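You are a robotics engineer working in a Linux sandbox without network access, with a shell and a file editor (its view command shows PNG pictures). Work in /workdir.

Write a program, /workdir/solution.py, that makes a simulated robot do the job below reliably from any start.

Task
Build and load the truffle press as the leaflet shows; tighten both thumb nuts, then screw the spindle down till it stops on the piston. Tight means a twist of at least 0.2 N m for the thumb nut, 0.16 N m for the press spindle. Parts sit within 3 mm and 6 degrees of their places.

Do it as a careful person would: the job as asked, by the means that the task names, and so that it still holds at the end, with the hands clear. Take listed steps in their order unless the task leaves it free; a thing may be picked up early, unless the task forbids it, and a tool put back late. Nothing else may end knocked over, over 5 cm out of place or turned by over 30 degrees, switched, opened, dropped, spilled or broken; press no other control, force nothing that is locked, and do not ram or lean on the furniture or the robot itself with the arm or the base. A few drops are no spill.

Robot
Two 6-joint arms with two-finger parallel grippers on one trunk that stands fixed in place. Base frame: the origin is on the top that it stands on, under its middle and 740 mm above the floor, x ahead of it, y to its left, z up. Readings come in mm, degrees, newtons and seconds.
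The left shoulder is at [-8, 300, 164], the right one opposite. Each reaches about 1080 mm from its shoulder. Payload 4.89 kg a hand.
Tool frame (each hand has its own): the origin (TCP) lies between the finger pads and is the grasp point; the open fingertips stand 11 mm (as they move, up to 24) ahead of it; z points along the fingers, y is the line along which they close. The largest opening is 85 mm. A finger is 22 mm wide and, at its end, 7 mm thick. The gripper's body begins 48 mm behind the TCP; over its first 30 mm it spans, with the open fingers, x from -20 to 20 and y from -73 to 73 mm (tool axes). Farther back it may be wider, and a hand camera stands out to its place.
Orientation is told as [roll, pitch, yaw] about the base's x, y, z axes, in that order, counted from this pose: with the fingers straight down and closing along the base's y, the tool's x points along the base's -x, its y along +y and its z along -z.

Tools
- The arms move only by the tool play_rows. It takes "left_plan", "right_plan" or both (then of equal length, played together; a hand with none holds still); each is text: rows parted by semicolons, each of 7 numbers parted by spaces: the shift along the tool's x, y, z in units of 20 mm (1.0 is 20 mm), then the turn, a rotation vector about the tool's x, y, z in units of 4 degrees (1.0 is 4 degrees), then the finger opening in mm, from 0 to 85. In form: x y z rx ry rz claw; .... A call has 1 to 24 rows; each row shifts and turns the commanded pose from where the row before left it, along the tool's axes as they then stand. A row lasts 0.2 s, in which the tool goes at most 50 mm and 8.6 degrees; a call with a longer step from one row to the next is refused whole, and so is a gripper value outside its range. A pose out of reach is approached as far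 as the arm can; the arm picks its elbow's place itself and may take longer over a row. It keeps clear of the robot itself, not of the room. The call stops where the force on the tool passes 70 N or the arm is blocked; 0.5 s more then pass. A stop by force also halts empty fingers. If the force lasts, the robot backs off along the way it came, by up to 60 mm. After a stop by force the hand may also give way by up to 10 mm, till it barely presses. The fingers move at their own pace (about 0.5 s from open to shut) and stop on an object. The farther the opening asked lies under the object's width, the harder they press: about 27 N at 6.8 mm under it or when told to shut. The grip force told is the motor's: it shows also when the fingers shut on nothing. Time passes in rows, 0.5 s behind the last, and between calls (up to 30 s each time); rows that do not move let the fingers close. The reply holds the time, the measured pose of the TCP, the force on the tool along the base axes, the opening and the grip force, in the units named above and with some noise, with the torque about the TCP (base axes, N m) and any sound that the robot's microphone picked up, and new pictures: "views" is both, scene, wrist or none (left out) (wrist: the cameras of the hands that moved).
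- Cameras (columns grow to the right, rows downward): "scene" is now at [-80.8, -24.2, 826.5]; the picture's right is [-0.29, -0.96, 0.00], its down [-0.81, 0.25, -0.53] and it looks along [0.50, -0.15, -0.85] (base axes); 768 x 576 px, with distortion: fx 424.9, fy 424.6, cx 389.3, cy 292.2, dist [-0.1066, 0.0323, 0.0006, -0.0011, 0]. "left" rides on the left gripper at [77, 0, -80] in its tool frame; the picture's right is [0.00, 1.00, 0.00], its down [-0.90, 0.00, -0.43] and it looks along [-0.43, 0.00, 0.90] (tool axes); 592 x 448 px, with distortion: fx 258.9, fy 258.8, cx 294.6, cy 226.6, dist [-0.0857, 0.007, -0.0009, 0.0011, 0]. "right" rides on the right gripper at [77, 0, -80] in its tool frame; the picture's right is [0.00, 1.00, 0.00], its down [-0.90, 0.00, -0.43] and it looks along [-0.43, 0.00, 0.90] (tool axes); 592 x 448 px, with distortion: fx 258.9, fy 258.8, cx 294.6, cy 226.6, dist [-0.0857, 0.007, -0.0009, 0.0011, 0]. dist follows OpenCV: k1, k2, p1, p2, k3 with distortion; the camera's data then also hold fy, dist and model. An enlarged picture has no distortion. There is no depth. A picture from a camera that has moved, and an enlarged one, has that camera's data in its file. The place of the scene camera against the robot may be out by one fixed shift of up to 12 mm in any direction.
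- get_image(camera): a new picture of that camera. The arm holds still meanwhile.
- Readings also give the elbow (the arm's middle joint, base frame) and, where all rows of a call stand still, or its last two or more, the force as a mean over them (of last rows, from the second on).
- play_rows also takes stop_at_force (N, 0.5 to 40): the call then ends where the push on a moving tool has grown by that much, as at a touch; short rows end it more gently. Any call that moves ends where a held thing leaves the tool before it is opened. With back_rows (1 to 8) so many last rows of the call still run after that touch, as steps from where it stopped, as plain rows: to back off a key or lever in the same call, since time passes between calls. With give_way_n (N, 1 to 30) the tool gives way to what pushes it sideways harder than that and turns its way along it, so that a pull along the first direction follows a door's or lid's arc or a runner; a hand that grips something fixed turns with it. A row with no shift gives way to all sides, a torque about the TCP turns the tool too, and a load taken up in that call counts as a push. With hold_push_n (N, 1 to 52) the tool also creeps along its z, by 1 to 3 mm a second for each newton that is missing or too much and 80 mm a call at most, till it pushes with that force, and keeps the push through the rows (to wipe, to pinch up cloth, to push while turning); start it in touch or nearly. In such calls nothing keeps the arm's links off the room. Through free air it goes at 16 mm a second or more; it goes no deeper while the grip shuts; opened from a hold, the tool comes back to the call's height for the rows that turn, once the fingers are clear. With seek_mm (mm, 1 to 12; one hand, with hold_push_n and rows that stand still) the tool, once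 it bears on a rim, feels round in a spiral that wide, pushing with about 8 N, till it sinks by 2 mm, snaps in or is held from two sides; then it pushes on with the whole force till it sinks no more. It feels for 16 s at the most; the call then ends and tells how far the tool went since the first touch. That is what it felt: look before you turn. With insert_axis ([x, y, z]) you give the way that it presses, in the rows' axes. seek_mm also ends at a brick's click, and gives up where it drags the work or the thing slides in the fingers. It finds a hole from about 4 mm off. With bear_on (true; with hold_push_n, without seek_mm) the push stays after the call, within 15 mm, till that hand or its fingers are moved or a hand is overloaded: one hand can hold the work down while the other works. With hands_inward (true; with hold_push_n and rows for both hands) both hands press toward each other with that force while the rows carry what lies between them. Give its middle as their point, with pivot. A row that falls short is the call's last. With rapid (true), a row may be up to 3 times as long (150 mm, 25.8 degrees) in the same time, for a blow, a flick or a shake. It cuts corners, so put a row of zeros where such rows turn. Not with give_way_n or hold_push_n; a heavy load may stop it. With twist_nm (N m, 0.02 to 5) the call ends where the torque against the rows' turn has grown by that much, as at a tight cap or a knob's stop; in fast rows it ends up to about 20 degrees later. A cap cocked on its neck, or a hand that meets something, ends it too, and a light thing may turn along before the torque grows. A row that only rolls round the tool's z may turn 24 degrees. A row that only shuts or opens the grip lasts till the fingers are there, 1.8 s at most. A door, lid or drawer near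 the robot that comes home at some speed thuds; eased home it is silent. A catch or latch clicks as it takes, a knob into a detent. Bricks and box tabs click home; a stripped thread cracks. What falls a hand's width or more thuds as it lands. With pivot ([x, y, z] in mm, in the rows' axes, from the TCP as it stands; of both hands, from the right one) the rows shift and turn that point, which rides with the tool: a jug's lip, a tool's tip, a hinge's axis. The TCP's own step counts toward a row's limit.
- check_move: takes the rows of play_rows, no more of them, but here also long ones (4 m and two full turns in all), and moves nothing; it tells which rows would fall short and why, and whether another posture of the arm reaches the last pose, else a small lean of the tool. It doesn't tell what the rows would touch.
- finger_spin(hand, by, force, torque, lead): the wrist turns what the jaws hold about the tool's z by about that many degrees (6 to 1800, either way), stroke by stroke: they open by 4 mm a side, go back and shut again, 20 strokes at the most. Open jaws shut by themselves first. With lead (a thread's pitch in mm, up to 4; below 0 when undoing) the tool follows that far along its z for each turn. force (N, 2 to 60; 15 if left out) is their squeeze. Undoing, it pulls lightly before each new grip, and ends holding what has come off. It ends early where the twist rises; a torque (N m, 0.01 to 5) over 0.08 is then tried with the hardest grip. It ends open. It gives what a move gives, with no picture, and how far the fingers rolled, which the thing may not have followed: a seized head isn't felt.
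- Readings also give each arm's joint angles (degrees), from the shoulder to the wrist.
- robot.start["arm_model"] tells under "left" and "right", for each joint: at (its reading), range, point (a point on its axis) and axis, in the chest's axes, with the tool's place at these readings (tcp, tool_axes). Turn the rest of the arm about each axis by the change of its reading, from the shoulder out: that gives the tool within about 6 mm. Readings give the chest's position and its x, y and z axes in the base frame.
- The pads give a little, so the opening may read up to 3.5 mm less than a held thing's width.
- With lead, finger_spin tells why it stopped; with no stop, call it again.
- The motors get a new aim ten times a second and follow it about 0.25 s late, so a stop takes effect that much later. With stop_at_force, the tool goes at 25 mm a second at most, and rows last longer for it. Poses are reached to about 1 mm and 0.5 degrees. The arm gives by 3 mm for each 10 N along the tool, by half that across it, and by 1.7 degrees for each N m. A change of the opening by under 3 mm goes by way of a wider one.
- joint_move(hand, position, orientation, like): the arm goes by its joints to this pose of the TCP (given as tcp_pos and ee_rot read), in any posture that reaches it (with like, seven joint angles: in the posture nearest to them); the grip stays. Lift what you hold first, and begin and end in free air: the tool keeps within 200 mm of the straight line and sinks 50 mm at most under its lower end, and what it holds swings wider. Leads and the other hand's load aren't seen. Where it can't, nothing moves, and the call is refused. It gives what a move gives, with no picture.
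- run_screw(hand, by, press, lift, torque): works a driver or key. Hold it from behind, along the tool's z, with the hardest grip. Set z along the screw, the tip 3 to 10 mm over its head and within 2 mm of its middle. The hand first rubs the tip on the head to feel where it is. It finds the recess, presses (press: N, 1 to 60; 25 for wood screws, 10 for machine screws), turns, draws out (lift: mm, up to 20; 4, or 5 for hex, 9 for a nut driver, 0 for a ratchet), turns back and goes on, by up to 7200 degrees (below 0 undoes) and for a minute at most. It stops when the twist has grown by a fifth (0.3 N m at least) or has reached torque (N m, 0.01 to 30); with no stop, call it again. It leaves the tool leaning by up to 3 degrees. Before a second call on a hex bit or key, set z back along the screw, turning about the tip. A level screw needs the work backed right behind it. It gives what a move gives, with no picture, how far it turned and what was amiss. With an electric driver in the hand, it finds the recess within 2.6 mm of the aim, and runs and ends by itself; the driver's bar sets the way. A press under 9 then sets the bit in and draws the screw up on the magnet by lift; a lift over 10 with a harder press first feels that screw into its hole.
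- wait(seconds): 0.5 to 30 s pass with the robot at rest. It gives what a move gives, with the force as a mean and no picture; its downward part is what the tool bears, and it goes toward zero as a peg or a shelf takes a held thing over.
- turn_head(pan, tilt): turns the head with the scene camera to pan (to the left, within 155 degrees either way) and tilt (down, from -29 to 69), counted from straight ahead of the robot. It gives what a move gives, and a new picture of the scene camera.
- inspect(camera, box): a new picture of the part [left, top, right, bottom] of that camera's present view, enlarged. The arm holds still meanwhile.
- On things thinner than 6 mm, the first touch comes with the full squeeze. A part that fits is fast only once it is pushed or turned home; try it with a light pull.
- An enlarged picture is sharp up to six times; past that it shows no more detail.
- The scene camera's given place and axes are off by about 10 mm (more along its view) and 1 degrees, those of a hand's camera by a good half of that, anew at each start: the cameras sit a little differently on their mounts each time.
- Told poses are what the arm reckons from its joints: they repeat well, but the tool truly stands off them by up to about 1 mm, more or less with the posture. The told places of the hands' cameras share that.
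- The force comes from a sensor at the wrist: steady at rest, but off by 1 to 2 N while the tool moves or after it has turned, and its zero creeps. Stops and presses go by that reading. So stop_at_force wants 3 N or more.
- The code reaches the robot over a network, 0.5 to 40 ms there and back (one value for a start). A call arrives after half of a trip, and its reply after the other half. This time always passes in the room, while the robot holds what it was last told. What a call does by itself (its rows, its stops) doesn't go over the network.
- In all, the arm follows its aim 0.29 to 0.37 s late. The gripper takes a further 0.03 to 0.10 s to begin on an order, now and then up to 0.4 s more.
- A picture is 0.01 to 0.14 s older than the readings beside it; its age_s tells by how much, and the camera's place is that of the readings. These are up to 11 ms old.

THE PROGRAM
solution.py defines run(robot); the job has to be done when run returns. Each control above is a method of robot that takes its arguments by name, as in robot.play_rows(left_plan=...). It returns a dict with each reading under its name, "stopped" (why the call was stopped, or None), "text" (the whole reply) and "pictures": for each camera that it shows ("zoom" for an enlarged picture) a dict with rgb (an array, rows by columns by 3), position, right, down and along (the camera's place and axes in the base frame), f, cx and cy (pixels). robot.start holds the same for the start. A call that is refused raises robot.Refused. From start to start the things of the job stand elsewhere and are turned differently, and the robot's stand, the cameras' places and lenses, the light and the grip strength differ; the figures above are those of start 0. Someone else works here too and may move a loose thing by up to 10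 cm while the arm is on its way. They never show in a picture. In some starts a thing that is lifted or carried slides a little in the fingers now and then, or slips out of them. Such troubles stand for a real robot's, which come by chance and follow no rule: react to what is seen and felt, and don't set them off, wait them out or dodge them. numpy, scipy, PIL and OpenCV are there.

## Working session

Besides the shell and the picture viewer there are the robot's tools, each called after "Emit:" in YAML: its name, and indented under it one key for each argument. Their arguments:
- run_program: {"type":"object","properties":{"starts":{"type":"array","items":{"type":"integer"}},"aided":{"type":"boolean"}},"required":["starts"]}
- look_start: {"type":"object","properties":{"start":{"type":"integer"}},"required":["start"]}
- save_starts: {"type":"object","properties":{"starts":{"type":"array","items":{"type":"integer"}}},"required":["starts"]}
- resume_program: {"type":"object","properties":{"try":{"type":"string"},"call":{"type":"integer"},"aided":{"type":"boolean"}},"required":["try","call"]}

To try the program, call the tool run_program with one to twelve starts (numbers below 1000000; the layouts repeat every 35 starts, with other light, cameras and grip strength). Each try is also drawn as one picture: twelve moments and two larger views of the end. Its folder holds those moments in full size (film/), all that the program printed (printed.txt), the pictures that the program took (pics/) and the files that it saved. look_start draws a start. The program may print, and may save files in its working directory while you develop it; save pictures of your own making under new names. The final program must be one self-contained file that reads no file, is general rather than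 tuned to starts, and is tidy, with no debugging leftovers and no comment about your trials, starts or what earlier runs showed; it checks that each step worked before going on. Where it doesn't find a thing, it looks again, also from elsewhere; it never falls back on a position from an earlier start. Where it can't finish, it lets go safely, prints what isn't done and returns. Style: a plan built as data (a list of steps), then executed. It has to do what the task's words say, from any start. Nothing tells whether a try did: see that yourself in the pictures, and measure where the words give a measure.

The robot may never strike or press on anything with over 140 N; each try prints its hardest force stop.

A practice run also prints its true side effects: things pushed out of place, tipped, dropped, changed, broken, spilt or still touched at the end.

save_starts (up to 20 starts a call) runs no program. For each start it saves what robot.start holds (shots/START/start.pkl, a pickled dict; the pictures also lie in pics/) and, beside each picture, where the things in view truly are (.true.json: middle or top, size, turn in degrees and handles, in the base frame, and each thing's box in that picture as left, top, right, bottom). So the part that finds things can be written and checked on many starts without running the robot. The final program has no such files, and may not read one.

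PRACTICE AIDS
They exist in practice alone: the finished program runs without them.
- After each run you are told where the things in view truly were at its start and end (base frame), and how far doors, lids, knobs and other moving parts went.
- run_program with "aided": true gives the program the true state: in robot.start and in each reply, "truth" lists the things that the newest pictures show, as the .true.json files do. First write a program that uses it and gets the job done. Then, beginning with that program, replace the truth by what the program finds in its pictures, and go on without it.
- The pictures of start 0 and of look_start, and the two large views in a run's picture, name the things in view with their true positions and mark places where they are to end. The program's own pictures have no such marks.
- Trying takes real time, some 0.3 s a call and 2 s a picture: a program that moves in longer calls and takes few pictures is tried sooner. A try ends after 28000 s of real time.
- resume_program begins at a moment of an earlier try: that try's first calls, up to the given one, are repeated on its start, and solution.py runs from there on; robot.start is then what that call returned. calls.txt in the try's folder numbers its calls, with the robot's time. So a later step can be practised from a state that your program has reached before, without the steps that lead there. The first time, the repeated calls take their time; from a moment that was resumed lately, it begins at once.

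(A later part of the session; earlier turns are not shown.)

Emit:
run_program:
  starts: [0,1,2,4,8,9]
  aided: true

```text
start 0: the program ran to its end; ended at 758 s after 281 calls; force stops 0; side effects: none; picture: runs/019_start0/film.png
truly, at the start (base frame, mm): press frame middle [390.0, -255.0, 95.0], turned -90.0 degrees; catch cup middle [151.0, -152.0, 13.0], turned 70.0 degrees; die holder middle [375.0, -77.0, 9.0], turned -14.0 degrees; brass die middle [179.0, -250.0, 8.0], turned -42.0 degrees; press barrel middle [522.0, -171.0, 40.0], turned 106.0 degrees; chilled paste roll middle [482.0, -272.0, 29.0], turned -120.0 degrees; press piston middle [285.0, -214.0, 12.0], turned -15.0 degrees; press crossbar middle [222.0, -376.0, 7.0], turned 51.0 degrees; thumb nut middle [494.0, -511.0, 8.0], turned 49.0 degrees; thumb nut middle [335.0, -498.0, 8.0], turned 156.0 degrees; press spindle middle [362.0, -401.0, 16.0], turned -33.0 degrees; fountain auger middle [450.0, 35.0, 88.0], turned -90.0 degrees; auger holder middle [450.0, 35.0, 30.0], turned -90.0 degrees; small white board middle [523.0, -70.0, 2.0], turned -90.0 degrees; leaflet middle [698.0, -223.0, 133.0], turned -90.0 degrees; fountain tower middle [428.0, 135.0, 70.0], turned -90.0 degrees
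truly, at the end (base frame, mm): press frame middle [389.0, -255.0, 95.0], turned -90.0 degrees; catch cup middle [389.0, -254.0, 29.0], turned 153.0 degrees; die holder middle [390.0, -255.0, 65.0], turned -90.0 degrees; brass die middle [390.0, -255.0, 68.0], turned 135.0 degrees; press barrel middle [390.0, -254.0, 104.0], turned -164.0 degrees; chilled paste roll middle [391.0, -253.0, 105.0], turned 126.0 degrees; press piston middle [391.0, -254.0, 146.0], turned 75.0 degrees; press crossbar middle [390.0, -254.0, 173.0], turned 91.0 degrees; thumb nut middle [389.0, -203.0, 188.0], turned -135.0 degrees; thumb nut middle [390.0, -307.0, 188.0], turned 124.0 degrees; press spindle middle [362.0, -401.0, 16.0], turned -33.0 degrees; fountain auger middle [450.0, 35.0, 88.0], turned -90.0 degrees; small white board middle [523.0, -70.0, 2.0], turned -90.0 degrees; spindle holder middle [460.0, -425.0, 20.0], turned -90.0 degrees; auger holder middle [450.0, 35.0, 30.0], turned -90.0 degrees; fountain base middle [353.0, 270.0, 41.0], turned -90.0 degrees
cpu 37 steps 10

start 1: the program ran to its end; ended at 603 s after 351 calls; force stops 5, the hardest at 107 N; side effects: pp dish is still touched; picture: runs/019_start1/film.png
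truly, at the start (base frame, mm): press frame middle [201.0, -433.0, 95.0], turned 96.0 degrees; catch cup middle [413.0, -276.0, 13.0], turned 47.0 degrees; die holder middle [364.0, -140.0, 9.0], turned -4.0 degrees; brass die middle [211.0, -11.0, 8.0], turned -167.0 degrees; press barrel middle [289.0, -263.0, 40.0], turned 148.0 degrees; chilled paste roll middle [580.0, 8.0, 29.0], turned -66.0 degrees; press piston middle [372.0, -358.0, 12.0], turned -75.0 degrees; press crossbar middle [497.0, -225.0, 7.0], turned 91.0 degrees; thumb nut middle [311.0, -378.0, 8.0], turned -43.0 degrees; thumb nut middle [169.0, -112.0, 8.0], turned -87.0 degrees; press spindle middle [171.0, -270.0, 16.0], turned -150.0 degrees; fountain auger middle [450.0, 35.0, 88.0], turned -90.0 degrees; auger holder middle [450.0, 35.0, 30.0], turned -90.0 degrees; fountain tower middle [428.0, 135.0, 70.0], turned -90.0 degrees; small white board middle [523.0, -70.0, 2.0], turned -90.0 degrees; medium fountain tier middle [325.0, 45.0, 15.0], turned -90.0 degrees
truly, at the end (base frame, mm): press frame middle [380.0, -90.0, 104.0], turned -63.0 degrees; catch cup middle [391.0, -101.0, 97.0], turned -83.0 degrees; die holder middle [379.0, -184.0, 9.0], turned -9.0 degrees; brass die middle [211.0, -11.0, 8.0], turned -167.0 degrees; press barrel middle [289.0, -263.0, 40.0], turned 148.0 degrees; chilled paste roll middle [580.0, 8.0, 29.0], turned -66.0 degrees; press piston middle [372.0, -358.0, 12.0], turned -75.0 degrees; press crossbar middle [497.0, -225.0, 7.0], turned 91.0 degrees; thumb nut middle [311.0, -378.0, 8.0], turned -43.0 degrees; thumb nut middle [169.0, -112.0, 8.0], turned -87.0 degrees; press spindle middle [171.0, -270.0, 16.0], turned -150.0 degrees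; fountain auger middle [450.0, 35.0, 88.0], turned -90.0 degrees; auger holder middle [450.0, 35.0, 30.0], turned -90.0 degrees; small white board middle [523.0, -70.0, 2.0], turned -90.0 degrees; medium fountain tier middle [325.0, 45.0, 15.0], turned -90.0 degrees; fountain tower middle [428.0, 135.0, 70.0], turned -90.0 degrees
[100] trouble: the fingers missed the cup
[147] trouble: the right arm was stopped: stopped in row 8 (right hand): the force on the tool passed its limit at 91 N (the readings are from after the stop); the commanded pose is now the measured one
[198] trouble: the right arm was stopped: stopped in row 8 (right hand): the force on the tool passed its limit at 79 N (the readings are from after the stop); the commanded pose is now the measured one
[249] trouble: the right arm was stopped: stopped in row 8 (right hand): the force on the tool passed its limit at 105 N (the readings are from after the stop); the commanded pose is now the measured one
[300] trouble: the right arm was stopped: stopped in row 8 (right hand): the force on the tool passed its limit at 107 N (the readings are from after the stop); the commanded pose is now the measured one
[351] trouble: the right arm was stopped: stopped in row 8 (right hand): the force on the tool passed its limit at 103 N (the readings are from after the stop); the commanded pose is now the measured one
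ow 8 (right hand): the force on the tool passed its limit at 103 N (the readings are from after the stop); the commanded pose is now the measured one

cpu 105 steps 1

start 2: the program ran to its end; ended at 983 s after 365 calls; force stops 0; side effects: none; picture: runs/019_start2/film.png
truly, at the start (base frame, mm): press frame middle [399.0, -246.0, 95.0], turned 77.0 degrees; catch cup middle [226.0, -293.0, 13.0], turned -63.0 degrees; die holder middle [394.0, -106.0, 9.0], turned 1.0 degrees; brass die middle [277.0, -59.0, 8.0], turned -133.0 degrees; press barrel middle [528.0, -173.0, 40.0], turned -88.0 degrees; chilled paste roll middle [553.0, -30.0, 32.0], turned 50.0 degrees; press piston middle [549.0, -326.0, 12.0], turned -72.0 degrees; press crossbar middle [322.0, -416.0, 7.0], turned 109.0 degrees; thumb nut middle [408.0, -492.0, 8.0], turned 45.0 degrees; thumb nut middle [205.0, -468.0, 8.0], turned 77.0 degrees; press spindle middle [548.0, -488.0, 16.0], turned -86.0 degrees; fountain auger middle [450.0, 35.0, 88.0], turned -90.0 degrees; gift box lid middle [430.0, -735.0, 30.0], turned -90.0 degrees; auger holder middle [450.0, 35.0, 30.0], turned -90.0 degrees; small white board middle [522.0, -71.0, 2.0], turned -98.0 degrees; fountain tower middle [428.0, 135.0, 70.0], turned -90.0 degrees
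truly, at the end (base frame, mm): press frame middle [397.0, -245.0, 95.0], turned 76.0 degrees; catch cup middle [397.0, -244.0, 29.0], turned 123.0 degrees; die holder middle [397.0, -244.0, 65.0], turned 76.0 degrees; press barrel middle [397.0, -244.0, 104.0], turned -58.0 degrees; chilled paste roll middle [398.0, -243.0, 105.0], turned 121.0 degrees; press piston middle [398.0, -244.0, 146.0], turned -15.0 degrees; press crossbar middle [398.0, -244.0, 173.0], turned 76.0 degrees; thumb nut middle [385.0, -295.0, 188.0], turned -152.0 degrees; thumb nut middle [409.0, -194.0, 188.0], turned -165.0 degrees; press spindle middle [548.0, -488.0, 16.0], turned -86.0 degrees; fountain auger middle [450.0, 35.0, 88.0], turned -90.0 degrees; small white board middle [522.0, -71.0, 2.0], turned -98.0 degrees; auger holder middle [450.0, 35.0, 30.0], turned -90.0 degrees; leaflet middle [694.0, -255.0, 133.0], turned -90.0 degrees; spindle holder middle [460.0, -425.0, 20.0], turned -90.0 degrees; fountain base middle [353.0, 270.0, 41.0], turned -90.0 degrees
[197] trouble: the roll does not go in
cpu 45 steps 10

start 4: the program ran to its end; ended at 679 s after 258 calls; force stops 0; side effects: none; picture: runs/019_start4/film.png
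truly, at the start (base frame, mm): press frame middle [390.0, -255.0, 95.0], turned -90.0 degrees; catch cup middle [235.0, -204.0, 13.0], turned -156.0 degrees; die holder middle [380.0, -91.0, 9.0], turned 10.0 degrees; brass die middle [224.0, -65.0, 8.0], turned 106.0 degrees; press barrel middle [495.0, -346.0, 40.0], turned -49.0 degrees; chilled paste roll middle [610.0, -11.0, 29.0], turned -107.0 degrees; press piston middle [495.0, -232.0, 12.0], turned -102.0 degrees; press crossbar middle [409.0, -493.0, 7.0], turned -4.0 degrees; thumb nut middle [399.0, -434.0, 8.0], turned 101.0 degrees; thumb nut middle [345.0, -367.0, 8.0], turned 104.0 degrees; press spindle middle [279.0, -417.0, 16.0], turned 164.0 degrees; fountain auger middle [450.0, 35.0, 88.0], turned -90.0 degrees; small white board middle [523.0, -70.0, 2.0], turned -90.0 degrees; auger holder middle [450.0, 35.0, 30.0], turned -90.0 degrees; leaflet middle [697.0, -267.0, 133.0], turned -89.0 degrees; fountain tower middle [428.0, 135.0, 70.0], turned -90.0 degrees
truly, at the end (base frame, mm): press frame middle [389.0, -255.0, 95.0], turned -90.0 degrees; catch cup middle [388.0, -255.0, 29.0], turned -35.0 degrees; die holder middle [389.0, -255.0, 65.0], turned 91.0 degrees; press barrel middle [389.0, -255.0, 104.0], turned 32.0 degrees; chilled paste roll middle [389.0, -254.0, 105.0], turned 24.0 degrees; press piston middle [389.0, -255.0, 146.0], turned -171.0 degrees; press crossbar middle [389.0, -255.0, 173.0], turned -90.0 degrees; thumb nut middle [389.0, -307.0, 188.0], turned 153.0 degrees; thumb nut middle [388.0, -203.0, 188.0], turned 74.0 degrees; press spindle middle [279.0, -417.0, 16.0], turned 164.0 degrees; fountain auger middle [450.0, 35.0, 88.0], turned -90.0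 degrees; small white board middle [523.0, -70.0, 2.0], turned -90.0 degrees; spindle holder middle [460.0, -425.0, 20.0], turned -90.0 degrees; auger holder middle [450.0, 35.0, 30.0], turned -90.0 degrees; fountain base middle [353.0, 270.0, 41.0], turned -90.0 degrees; medium fountain tier middle [325.0, 45.0, 15.0], turned -90.0 degrees
cpu 31 steps 10

start 8: the program ran to its end; ended at 594 s after 370 calls; force stops 0; side effects: none; picture: runs/019_start8/film.png
truly, at the start (base frame, mm): press frame middle [390.0, -255.0, 95.0], turned -90.0 degrees; catch cup middle [160.0, -229.0, 13.0], turned 117.0 degrees; die holder middle [362.0, -85.0, 9.0], turned -3.0 degrees; brass die middle [163.0, -130.0, 8.0], turned 152.0 degrees; press barrel middle [295.0, -189.0, 40.0], turned -101.0 degrees; chilled paste roll middle [518.0, -11.0, 31.0], turned -23.0 degrees; press piston middle [273.0, -263.0, 12.0], turned -114.0 degrees; press crossbar middle [502.0, -206.0, 7.0], turned 93.0 degrees; thumb nut middle [357.0, -390.0, 8.0], turned 130.0 degrees; thumb nut middle [234.0, -438.0, 8.0], turned -145.0 degrees; press spindle middle [550.0, -446.0, 16.0], turned 25.0 degrees; fountain auger middle [450.0, 35.0, 88.0], turned -90.0 degrees; auger holder middle [450.0, 35.0, 30.0], turned -90.0 degrees; fountain tower middle [428.0, 135.0, 70.0], turned -90.0 degrees; small white board middle [527.0, -64.0, 2.0], turned -88.0 degrees; spindle holder middle [460.0, -425.0, 20.0], turned -90.0 degrees
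truly, at the end (base frame, mm): press frame middle [390.0, -255.0, 95.0], turned -90.0 degrees; catch cup middle [390.0, -254.0, 29.0], turned -72.0 degrees; die holder middle [390.0, -256.0, 65.0], turned 90.0 degrees; brass die middle [390.0, -256.0, 68.0], turned -88.0 degrees; press barrel middle [391.0, -256.0, 104.0], turned -12.0 degrees; chilled paste roll middle [392.0, -257.0, 105.0], turned -170.0 degrees; press piston middle [273.0, -263.0, 12.0], turned -114.0 degrees; press crossbar middle [502.0, -206.0, 7.0], turned 93.0 degrees; thumb nut middle [357.0, -390.0, 8.0], turned 130.0 degrees; thumb nut middle [234.0, -438.0, 8.0], turned -145.0 degrees; press spindle middle [550.0, -446.0, 16.0], turned 25.0 degrees; fountain base middle [353.0, 270.0, 41.0], turned -90.0 degrees; fountain tower middle [428.0, 135.0, 70.0], turned -90.0 degrees; gift box lid middle [430.0, -735.0, 30.0], turned -90.0 degrees; leaflet middle [689.0, 270.0, 133.0], turned -90.0 degrees; small fountain tier middle [265.0, 150.0, 13.0], turned -90.0 degrees
[119] trouble: the fingers missed the die
[210] trouble: the roll does not sit right
[242] trouble: the roll is not to be seen
[274] trouble: the roll is not to be seen
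[306] trouble: the roll is not to be seen
[338] trouble: the roll is not to be seen
[370] trouble: the roll is not to be seen
^^^^^^^^^
  File "solution.py", line 1281, in fetch
    raise Trouble(f"the {kind} is not to be seen")
<run_path>.Trouble: the roll is not to be seen

cpu 97 steps 5

start 9: the program ran to its end; ended at 519 s after 324 calls; force stops 0; side effects: none; picture: runs/019_start9/film.png
truly, at the start (base frame, mm): press frame middle [340.0, -255.0, 95.0], turned -90.0 degrees; catch cup middle [160.0, -155.0, 13.0], turned -154.0 degrees; die holder middle [339.0, -94.0, 9.0], turned 9.0 degrees; brass die middle [121.0, -20.0, 8.0], turned -30.0 degrees; press barrel middle [497.0, -187.0, 40.0], turned -86.0 degrees; chilled paste roll middle [476.0, -70.0, 33.0], turned 93.0 degrees; press piston middle [466.0, -276.0, 12.0], turned 133.0 degrees; press crossbar middle [152.0, -293.0, 7.0], turned 116.0 degrees; thumb nut middle [391.0, -487.0, 8.0], turned 4.0 degrees; press spindle middle [389.0, -398.0, 16.0], turned -85.0 degrees; fountain auger middle [400.0, 35.0, 88.0], turned -90.0 degrees; leaflet middle [650.0, -215.0, 133.0], turned -90.0 degrees; small white board middle [474.0, -58.0, 2.0], turned -98.0 degrees; short card divider middle [508.0, -690.0, 15.0], turned -90.0 degrees; short card divider middle [541.0, -690.0, 15.0], turned -90.0 degrees; auger holder middle [400.0, 35.0, 30.0], turned -90.0 degrees
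truly, at the end (base frame, mm): press frame middle [340.0, -255.0, 95.0], turned -90.0 degrees; catch cup middle [341.0, -254.0, 29.0], turned -34.0 degrees; die holder middle [341.0, -255.0, 65.0], turned 90.0 degrees; brass die middle [341.0, -254.0, 68.0], turned -119.0 degrees; press barrel middle [341.0, -255.0, 104.0], turned 4.0 degrees; chilled paste roll middle [340.0, -253.0, 105.0], turned 72.0 degrees; press piston middle [466.0, -276.0, 12.0], turned 133.0 degrees; press crossbar middle [152.0, -293.0, 7.0], turned 116.0 degrees; thumb nut middle [265.0, -406.0, 8.0], turned 166.0 degrees; thumb nut middle [391.0, -487.0, 8.0], turned 4.0 degrees; press spindle middle [389.0, -398.0, 16.0], turned -85.0 degrees; fountain auger middle [400.0, 35.0, 88.0], turned -90.0 degrees; fountain base middle [303.0, 270.0, 41.0], turned -90.0 degrees; medium fountain tier middle [275.0, 45.0, 15.0], turned -90.0 degrees; leaflet middle [639.0, 270.0, 133.0], turned -90.0 degrees; small fountain tier middle [215.0, 150.0, 13.0], turned -90.0 degrees
[142] trouble: what the hand held has slipped out
[196] trouble: the roll does not sit right
[228] trouble: the roll is not to be seen
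[260] trouble: the roll is not to be seen
[292] trouble: the roll is not to be seen
[324] trouble: the roll is not to be seen
^^^^^^^^^
  File "solution.py", line 1281, in fetch
    raise Trouble(f"the {kind} is not to be seen")
<run_path>.Trouble: the roll is not to be seen

cpu 80 steps 5
```

```bash
cd /workdir
grep -v '^  File\|^    ' runs/019_start1/log.txt | awk '/SURVEY/{n++} n>=1' | head -62 | cut -c1-215; ls runs/019_start*/state* | tr '\n' ' ' | sed 's/runs.019_//g'
```

```text
   SURVEY[28] 8 views 13s cam [-0.49  0.34  8.97  0.08 -0.18 -0.34] frame [ 204 -432   95]; stand [ 460 -425   20]; piston [ 372 -358   12]; cup [ 413 -276   13]; barrel [ 289 -263   40]; holder [ 364 -140    9]; di
  [31] 63.9 play_r22  [212.9 -480.0 226.2] [0.1 39.9 33.5] F[0.6 -1.5 -2.4] M[0.04 0.19 -0.14] o34.1 g0.1 
   FIT[32] frame s0.89 d[ 1.46 -0.2   0.    0.    0.    0.06] at [ 204.2  -430.89    0.      0.      0.     93.74] err [ 0.2   1.11 -0.  ] true tilt 0 yaw 94.0
  [33] 65.2 play_r2  [214.2 -478.9 183.3] [0.1 40.0 33.5] F[0.5 -1.4 -1.9] M[0.05 0.14 -0.1] o34.1 g0.2 
  [34] 67.8 play_r10 {'stop_at_force': 6} [214.1 -478.9 151.2] [0.1 39.9 33.5] F[-0.2 0.3 -0.2] M[-0.04 -0.02 0.03] o34.1 g0.0 
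  [35] 69.1 play_r2  [214.3 -479.4 151.3] [0.0 39.9 34.0] F[1.1 -1.9 0.2] M[-0.09 -0.03 0.06] o12.0 g31.2 
  [38] 74.7 play_r24  [362.0 -56.5 245.9] [0.1 39.9 -60.0] F[-0.3 0.6 -12.9] M[-0.5 -0.1 -0.15] o12.0 g30.8 
  [39] 76.3 play_r5  [362.5 -57.4 178.6] [-0.1 40.1 -60.1] F[-1.3 2.0 -2.5] M[-0.42 0.02 -0.21] o12.0 g30.7 
  [40] 77.4 play_r15 {'stop_at_force': 4} [362.3 -57.9 179.0] [-0.1 40.0 -60.0] F[0.9 -1.2 -11.7] M[-0.01 0.13 0.04] o12.0 g30.7 stopped in row 3 (right hand): TOUCH; the commanded pose now lies on the row's line, a
  [41] 79.0 play_r2  [362.0 -57.6 179.0] [0.1 39.9 -59.9] F[0.2 0.2 0.1] M[-0.01 0.02 0.01] o21.6 g0.1 
  [42] 81.1 play_r7  [362.3 -56.8 223.0] [0.1 39.9 -59.9] F[-0.2 0.4 -0.5] M[-0.01 0.0 -0.01] o21.6 g0.1 
  [44] 85.9 play_r21  [186.2 -61.1 329.5] [0.2 -0.1 9.8] F[-0.1 1.6 -1.7] M[-0.15 -0.12 0.14] o85.2 g0.1 
  [47] 89.2 play_r13  [397.6 -60.4 329.8] [-0.2 -0.2 -28.9] F[-0.2 0.5 -0.6] M[-0.03 -0.1 0.09] o85.2 g0.1 
  [50] 94.2 play_r21  [416.5 -17.4 329.5] [0.1 0.0 -135.9] F[1.0 -0.4 2.1] M[0.05 0.19 0.01] o85.2 g0.1 
  [53] 97.4 play_r13  [277.0 -198.1 329.3] [-0.1 -0.1 -89.9] F[0.6 0.2 1.3] M[0.0 0.11 0.03] o85.2 g0.0 
  [56] 101.9 play_r19  [285.3 -277.5 329.6] [0.1 -0.3 1.8] F[0.2 1.6 -1.6] M[-0.15 -0.07 0.13] o85.2 g0.1 
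  [59] 107.5 play_r24  [448.8 -332.4 329.8] [0.1 -0.2 163.1] F[-0.9 2.9 -5.8] M[-0.28 -0.37 0.27] o85.2 g0.0 
  [60] 108.9 play_r4  [448.7 -332.3 329.8] [0.1 -0.2 163.1] F[-1.2 2.9 -5.9] M[-0.3 -0.43 0.26] o85.2 g0.0 
  [63] 113.0 play_r17  [291.0 -398.5 329.6] [0.1 -0.1 89.9] F[-1.2 2.3 -4.6] M[-0.2 -0.37 0.23] o85.2 g0.1 
  [66] 116.3 play_r13  [450.2 -554.3 330.0] [0.2 -0.1 131.8] F[-1.2 2.6 -5.5] M[-0.25 -0.4 0.26] o85.2 g0.1 
  [69] 121.0 play_r20  [420.3 -639.9 329.5] [0.0 -0.3 30.3] F[-0.2 1.8 -2.7] M[-0.18 -0.17 0.16] o85.2 g0.1 
  [72] 124.5 play_r14  [201.6 -619.5 329.6] [0.1 0.0 -17.9] F[0.3 0.7 -1.1] M[-0.04 -0.02 0.1] o85.2 g0.1 
   SURVEY[73] 10 views 12s cam [-1.16 -0.15  9.53  0.05 -0.14 -0.29] frame [382 -98  95]; stand [ 460 -425   20]; piston [ 372 -358   12]; cup [ 413 -276   13]; barrel [ 289 -263   40]; crossbar [ 497 -225    7]; di
  [75] 141.8 play_r24  [423.7 -191.3 330.2] [0.1 0.3 154.1] F[-1.1 2.6 -5.5] M[-0.24 -0.41 0.25] o85.2 g0.1 
  [76] 144.5 play_r10  [382.9 -98.3 225.1] [-0.2 0.0 177.8] F[-1.2 2.6 -5.5] M[-0.24 -0.42 0.26] o85.2 g0.1 
  [79] 148.2 play_r15  [383.6 -98.6 224.8] [0.1 0.1 117.8] F[-0.6 2.8 -5.4] M[-0.27 -0.3 0.25] o85.2 g0.0 
  [82] 151.9 play_r15  [382.8 -98.3 224.7] [0.0 0.1 57.7] F[-0.5 1.7 -3.7] M[-0.16 -0.24 0.2] o85.2 g0.1 
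  [85] 155.6 play_r15  [382.7 -98.4 225.1] [-0.1 0.1 -2.2] F[0.0 1.4 -1.5] M[-0.13 -0.08 0.13] o85.2 g0.0 
  [88] 159.3 play_r15  [382.7 -98.4 224.9] [-0.2 0.0 -62.2] F[0.6 -0.1 0.8] M[0.04 0.08 0.06] o85.2 g0.1 
  [91] 163.0 play_r15  [383.1 -97.7 225.3] [0.2 0.1 -122.0] F[1.0 -0.3 2.1] M[0.05 0.18 0.0] o85.2 g0.0 
== [92] t=163.0 done: frame within reach
  [95] 169.1 play_r24  [412.7 -276.1 135.3] [0.0 -0.2 20.5] F[-0.4 1.2 -2.4] M[-0.1 -0.19 0.16] o78.5 g0.0 
  [96] 170.5 play_r4  [413.1 -276.5 105.4] [-0.1 -0.3 20.5] F[-0.6 1.1 -2.3] M[-0.09 -0.19 0.16] o78.5 g0.0 
   FIT[97] cup s0.95 d[0.22 0.07 0.   0.   0.   0.  ] at [ 412.87 -276.17    0.      0.      0.      0.38] err [-0.02 -0.17  0.  ] true tilt 0 yaw 47.0
  [98] 171.7 play_r2  [413.1 -276.4 62.7] [0.0 -0.2 20.5] F[-0.4 1.4 -2.6] M[-0.13 -0.17 0.15] o78.5 g0.0 
  [99] 174.1 play_r9 {'stop_at_force': 6} [413.5 -276.4 30.3] [0.0 -0.1 20.5] F[0.4 -0.1 0.2] M[0.03 0.07 0.01] o78.5 g0.0 
  [100] 175.8 play_r2  [413.5 -276.4 30.3] [0.0 -0.1 20.5] F[0.3 0.2 -0.1] M[-0.01 0.05 0.01] o0.0 g25.4 
== [100] t=175.8 trouble: the fingers missed the cup
  [101] 177.8 play_r7  [413.2 -276.2 75.1] [0.0 -0.1 20.5] F[0.3 0.3 -0.9] M[-0.02 0.04 -0.01] o0.0 g24.8 
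  [103] 182.9 play_r22  [185.6 -62.0 329.4] [0.1 0.0 9.7] F[0.3 -0.1 0.3] M[0.02 0.07 -0.02] o85.2 g0.0 
  [106] 186.2 play_r13  [399.0 -60.4 329.8] [0.1 0.0 -28.9] F[0.1 -0.6 1.9] M[0.07 0.09 -0.06] o85.2 g0.1 
  [109] 191.1 play_r21  [416.3 -17.9 330.4] [0.1 -0.1 -135.9] F[0.7 -1.8 4.3] M[0.19 0.28 -0.16] o85.2 g0.0 
  [112] 194.4 play_r13  [277.5 -198.0 329.6] [0.1 -0.1 -90.0] F[0.9 -1.5 3.2] M[0.16 0.29 -0.13] o85.2 g0.1 
  [115] 198.9 play_r19  [284.7 -277.9 329.5] [0.0 0.1 2.1] F[0.3 0.1 0.5] M[-0.02 0.08 -0.02] o85.2 g0.1 
  [118] 204.4 play_r24  [448.9 -332.0 330.4] [0.0 -0.1 162.8] F[-1.1 1.4 -3.8] M[-0.14 -0.28 0.11] o85.2 g0.0 
  [119] 205.8 play_r4  [448.9 -332.0 330.3] [0.0 -0.1 163.3] F[-1.2 1.4 -3.8] M[-0.13 -0.29 0.11] o85.2 g0.0 
  [122] 209.9 play_r17  [291.6 -398.6 329.6] [-0.1 0.1 90.0] F[-0.3 1.0 -2.3] M[-0.1 -0.13 0.07] o85.2 g0.1 
  [125] 213.2 play_r13  [449.4 -554.4 328.8] [-0.3 0.0 131.8] F[-0.8 1.4 -3.3] M[-0.15 -0.23 0.11] o85.2 g0.0 
  [128] 217.9 play_r20  [419.6 -640.1 329.6] [-0.1 -0.1 30.2] F[0.1 0.5 -0.8] M[-0.05 0.01 0.0] o85.2 g0.0 
  [131] 221.4 play_r14  [201.1 -620.2 329.8] [0.1 0.2 -17.8] F[0.5 -0.6 1.0] M[0.07 0.14 -0.05] o85.2 g0.0 
   SURVEY[132] 10 views 10s cam [-1.03 -0.05  9.84  0.05 -0.15 -0.24] frame [381 -98  95]; stand [ 460 -425   20]; piston [ 372 -358   12]; barrel [ 289 -263   40]; cup [ 356 -287   13]; die [211 -11   8]; crossbar 
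  [135] 237.0 play_r24  [356.7 -286.7 297.8] [0.2 -0.1 139.2] F[-0.9 1.3 -3.4] M[-0.13 -0.24 0.1] o78.5 g0.0 
  [136] 239.4 play_r9  [356.0 -286.9 105.3] [0.2 -0.1 139.1] F[-1.1 1.6 -3.2] M[-0.19 -0.26 0.11] o78.5 g0.1 
   FIT[137] cup s0.94 d[-0.59 -0.22  0.    0.    0.    0.  ] at [ 355.64 -286.85    0.      0.      0.     -0.83] err [-0.25  0.14  0.  ] true tilt 0 yaw 49.0
  [138] 240.6 play_r2  [355.4 -287.4 62.1] [0.2 -0.1 139.1] F[-0.8 1.5 -3.4] M[-0.16 -0.24 0.11] o78.0 g0.1 
  [139] 243.1 play_r9 {'stop_at_force': 6} [355.9 -287.3 30.3] [0.2 -0.1 139.1] F[-0.2 0.0 -0.3] M[-0.01 -0.03 0.01] o78.0 g0.0 
  [140] 244.9 play_r2  [355.8 -287.4 30.7] [0.1 0.0 139.1] F[-0.1 -0.2 -0.4] M[0.02 -0.03 0.01] o55.9 g31.2 
  [143] 250.6 play_r24  [385.2 -147.0 236.9] [0.1 0.0 7.1] F[1.1 -1.9 2.9] M[0.21 0.3 -0.12] o55.9 g30.5 
  [144] 253.3 play_r10  [380.6 -98.1 237.4] [0.1 -0.1 -31.9] F[1.6 -2.0 4.2] M[0.21 0.43 -0.17] o55.9 g31.1 
   FIT[145] cup inhand s0.88 d[-0.41  0.32  0.22 -0.05 -0.01 -0.  ] at [381.21 -98.01 206.82   0.15  -0.11 -31.9 ] err [ 0.27  0.92 -0.18] true tilt 0 yaw -122.0
   FIT[146] frame s0.51 d[0.53 0.35 0.   0.   0.   0.08] at [381.19 -98.34   0.     0.     0.   -61.73] err [ 1.19 -8.34 -9.  ] true tilt 6 yaw -63.0
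  [147] 255.8 play_r8  [389.7 -98.8 117.7] [0.5 -2.8 -32.0] F[2.2 -2.5 10.3] M[0.1 0.43 -0.16] o55.9 g30.2 stops so far: 1, the hardest at 91 N | stopped in row 8 (right hand): the force on the tool passed its limit
start0/state053.pkl start0/state075.pkl start0/state097.pkl start0/state130.pkl start0/state149.pkl start0/state171.pkl start0/state192.pkl start0/state223.pkl start0/state246.pkl start0/state281.pkl start1/state092.pkl start1/state100.pkl start1/state147.pkl start1/state198.pkl start1/state249.pkl start1/state300.pkl start1/state351.pkl start2/state053.pkl start2/state089.pkl start2/state110.pkl start2/state130.pkl start2/state148.pkl start2/state197.pkl start2/state255.pkl start2/state273.pkl start2/state305.pkl start2/state328.pkl start2/state365.pkl start4/state053.pkl start4/state076.pkl start4/state099.pkl start4/state122.pkl start4/state141.pkl start4/state163.pkl start4/state181.pkl start4/state215.pkl start4/state237.pkl start4/state258.pkl start8/state053.pkl start8/state086.pkl start8/state111.pkl start8/state119.pkl start8/state171.pkl start8/state189.pkl start8/state210.pkl start8/state242.pkl start8/state274.pkl start8/state306.pkl start8/state338.pkl start8/state370.pkl start9/state053.pkl start9/state073.pkl start9/state095.pkl start9/state113.pkl start9/state132.pkl start9/state142.pkl start9/state196.pkl start9/state228.pkl start9/state260.pkl start9/state292.pkl start9/state324.pkl 
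```

View /workdir/runs/019_start1/film.png

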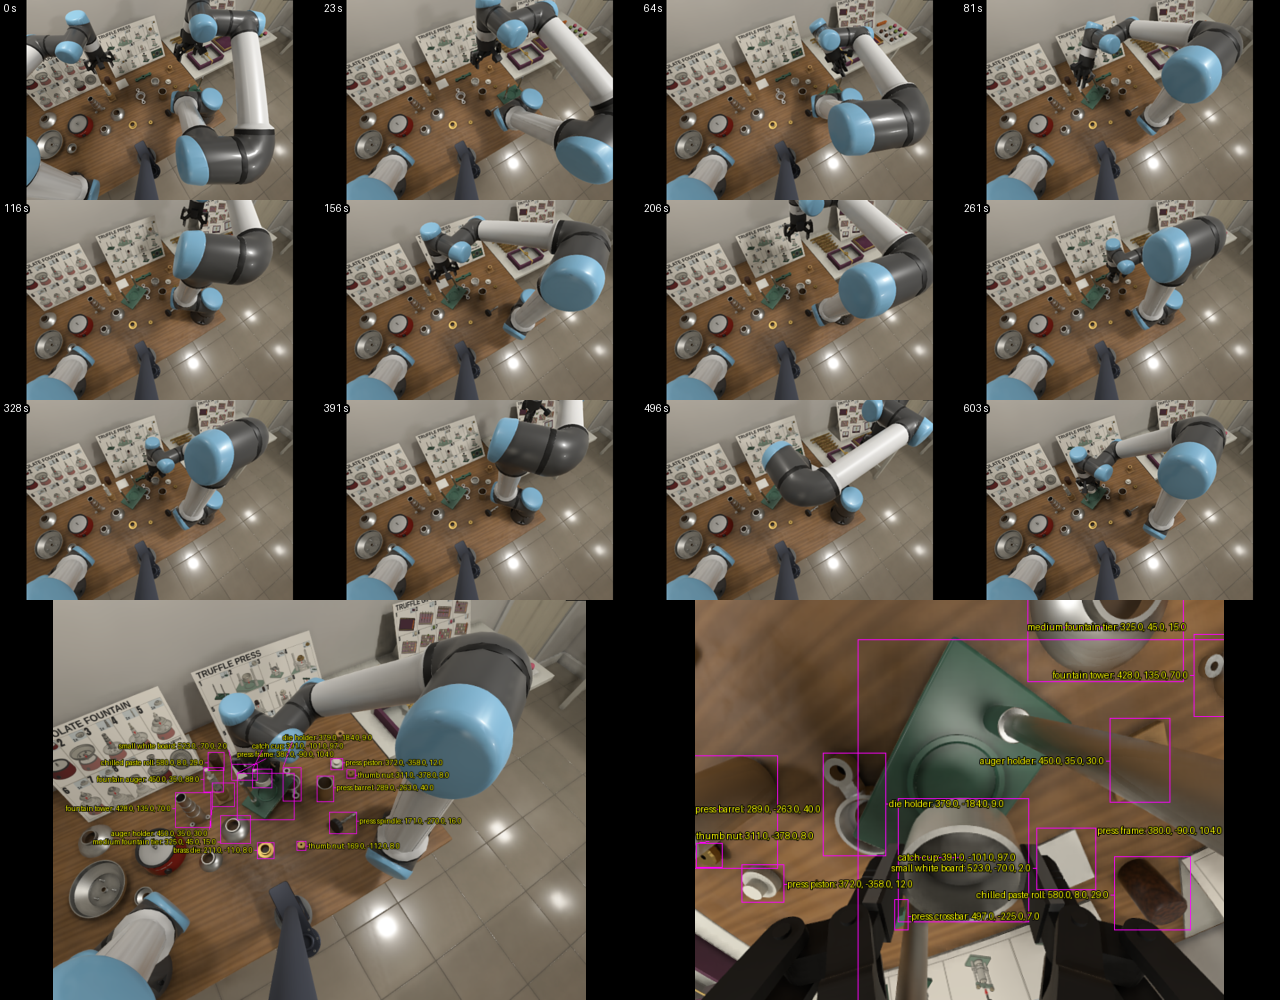

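```bash
cd /workdir; wc -l dev/*.py; cat dev/x.sh
```

```text
   101 dev/00_head.py
   163 dev/10_shapes.py
   243 dev/20_vision.py
   159 dev/22_survey.py
   114 dev/24_bench.py
    66 dev/25_reach.py
   196 dev/26_plan.py
    84 dev/30_arm.py
   268 dev/40_job.py
    28 dev/90_run.py
    40 dev/dbg.py
    25 dev/e1.py
    23 dev/e10.py
    23 dev/e11.py
    38 dev/e2.py
    26 dev/e3.py
   103 dev/e4.py
    24 dev/e5.py
    14 dev/e6.py
    11 dev/e7.py
    33 dev/e8.py
    36 dev/e9.py
    56 dev/hooks.py
    14 dev/mont.py
    71 dev/old_arm.py
    52 dev/vis0.py
   149 dev/xa.py
    78 dev/xlib.py
  2238 total
#!/bin/bash
# development build: program + logging hooks + given files; STATE=path embeds a saved state for resume_program
cd /workdir; cat dev/[0-9]*.py dev/dbg.py dev/hooks.py "$@" > solution.py
[ -n "$STATE" ] && echo "STATE = '$(base64 -w0 $STATE)'" >> solution.py
python3 -m py_compile solution.py
```

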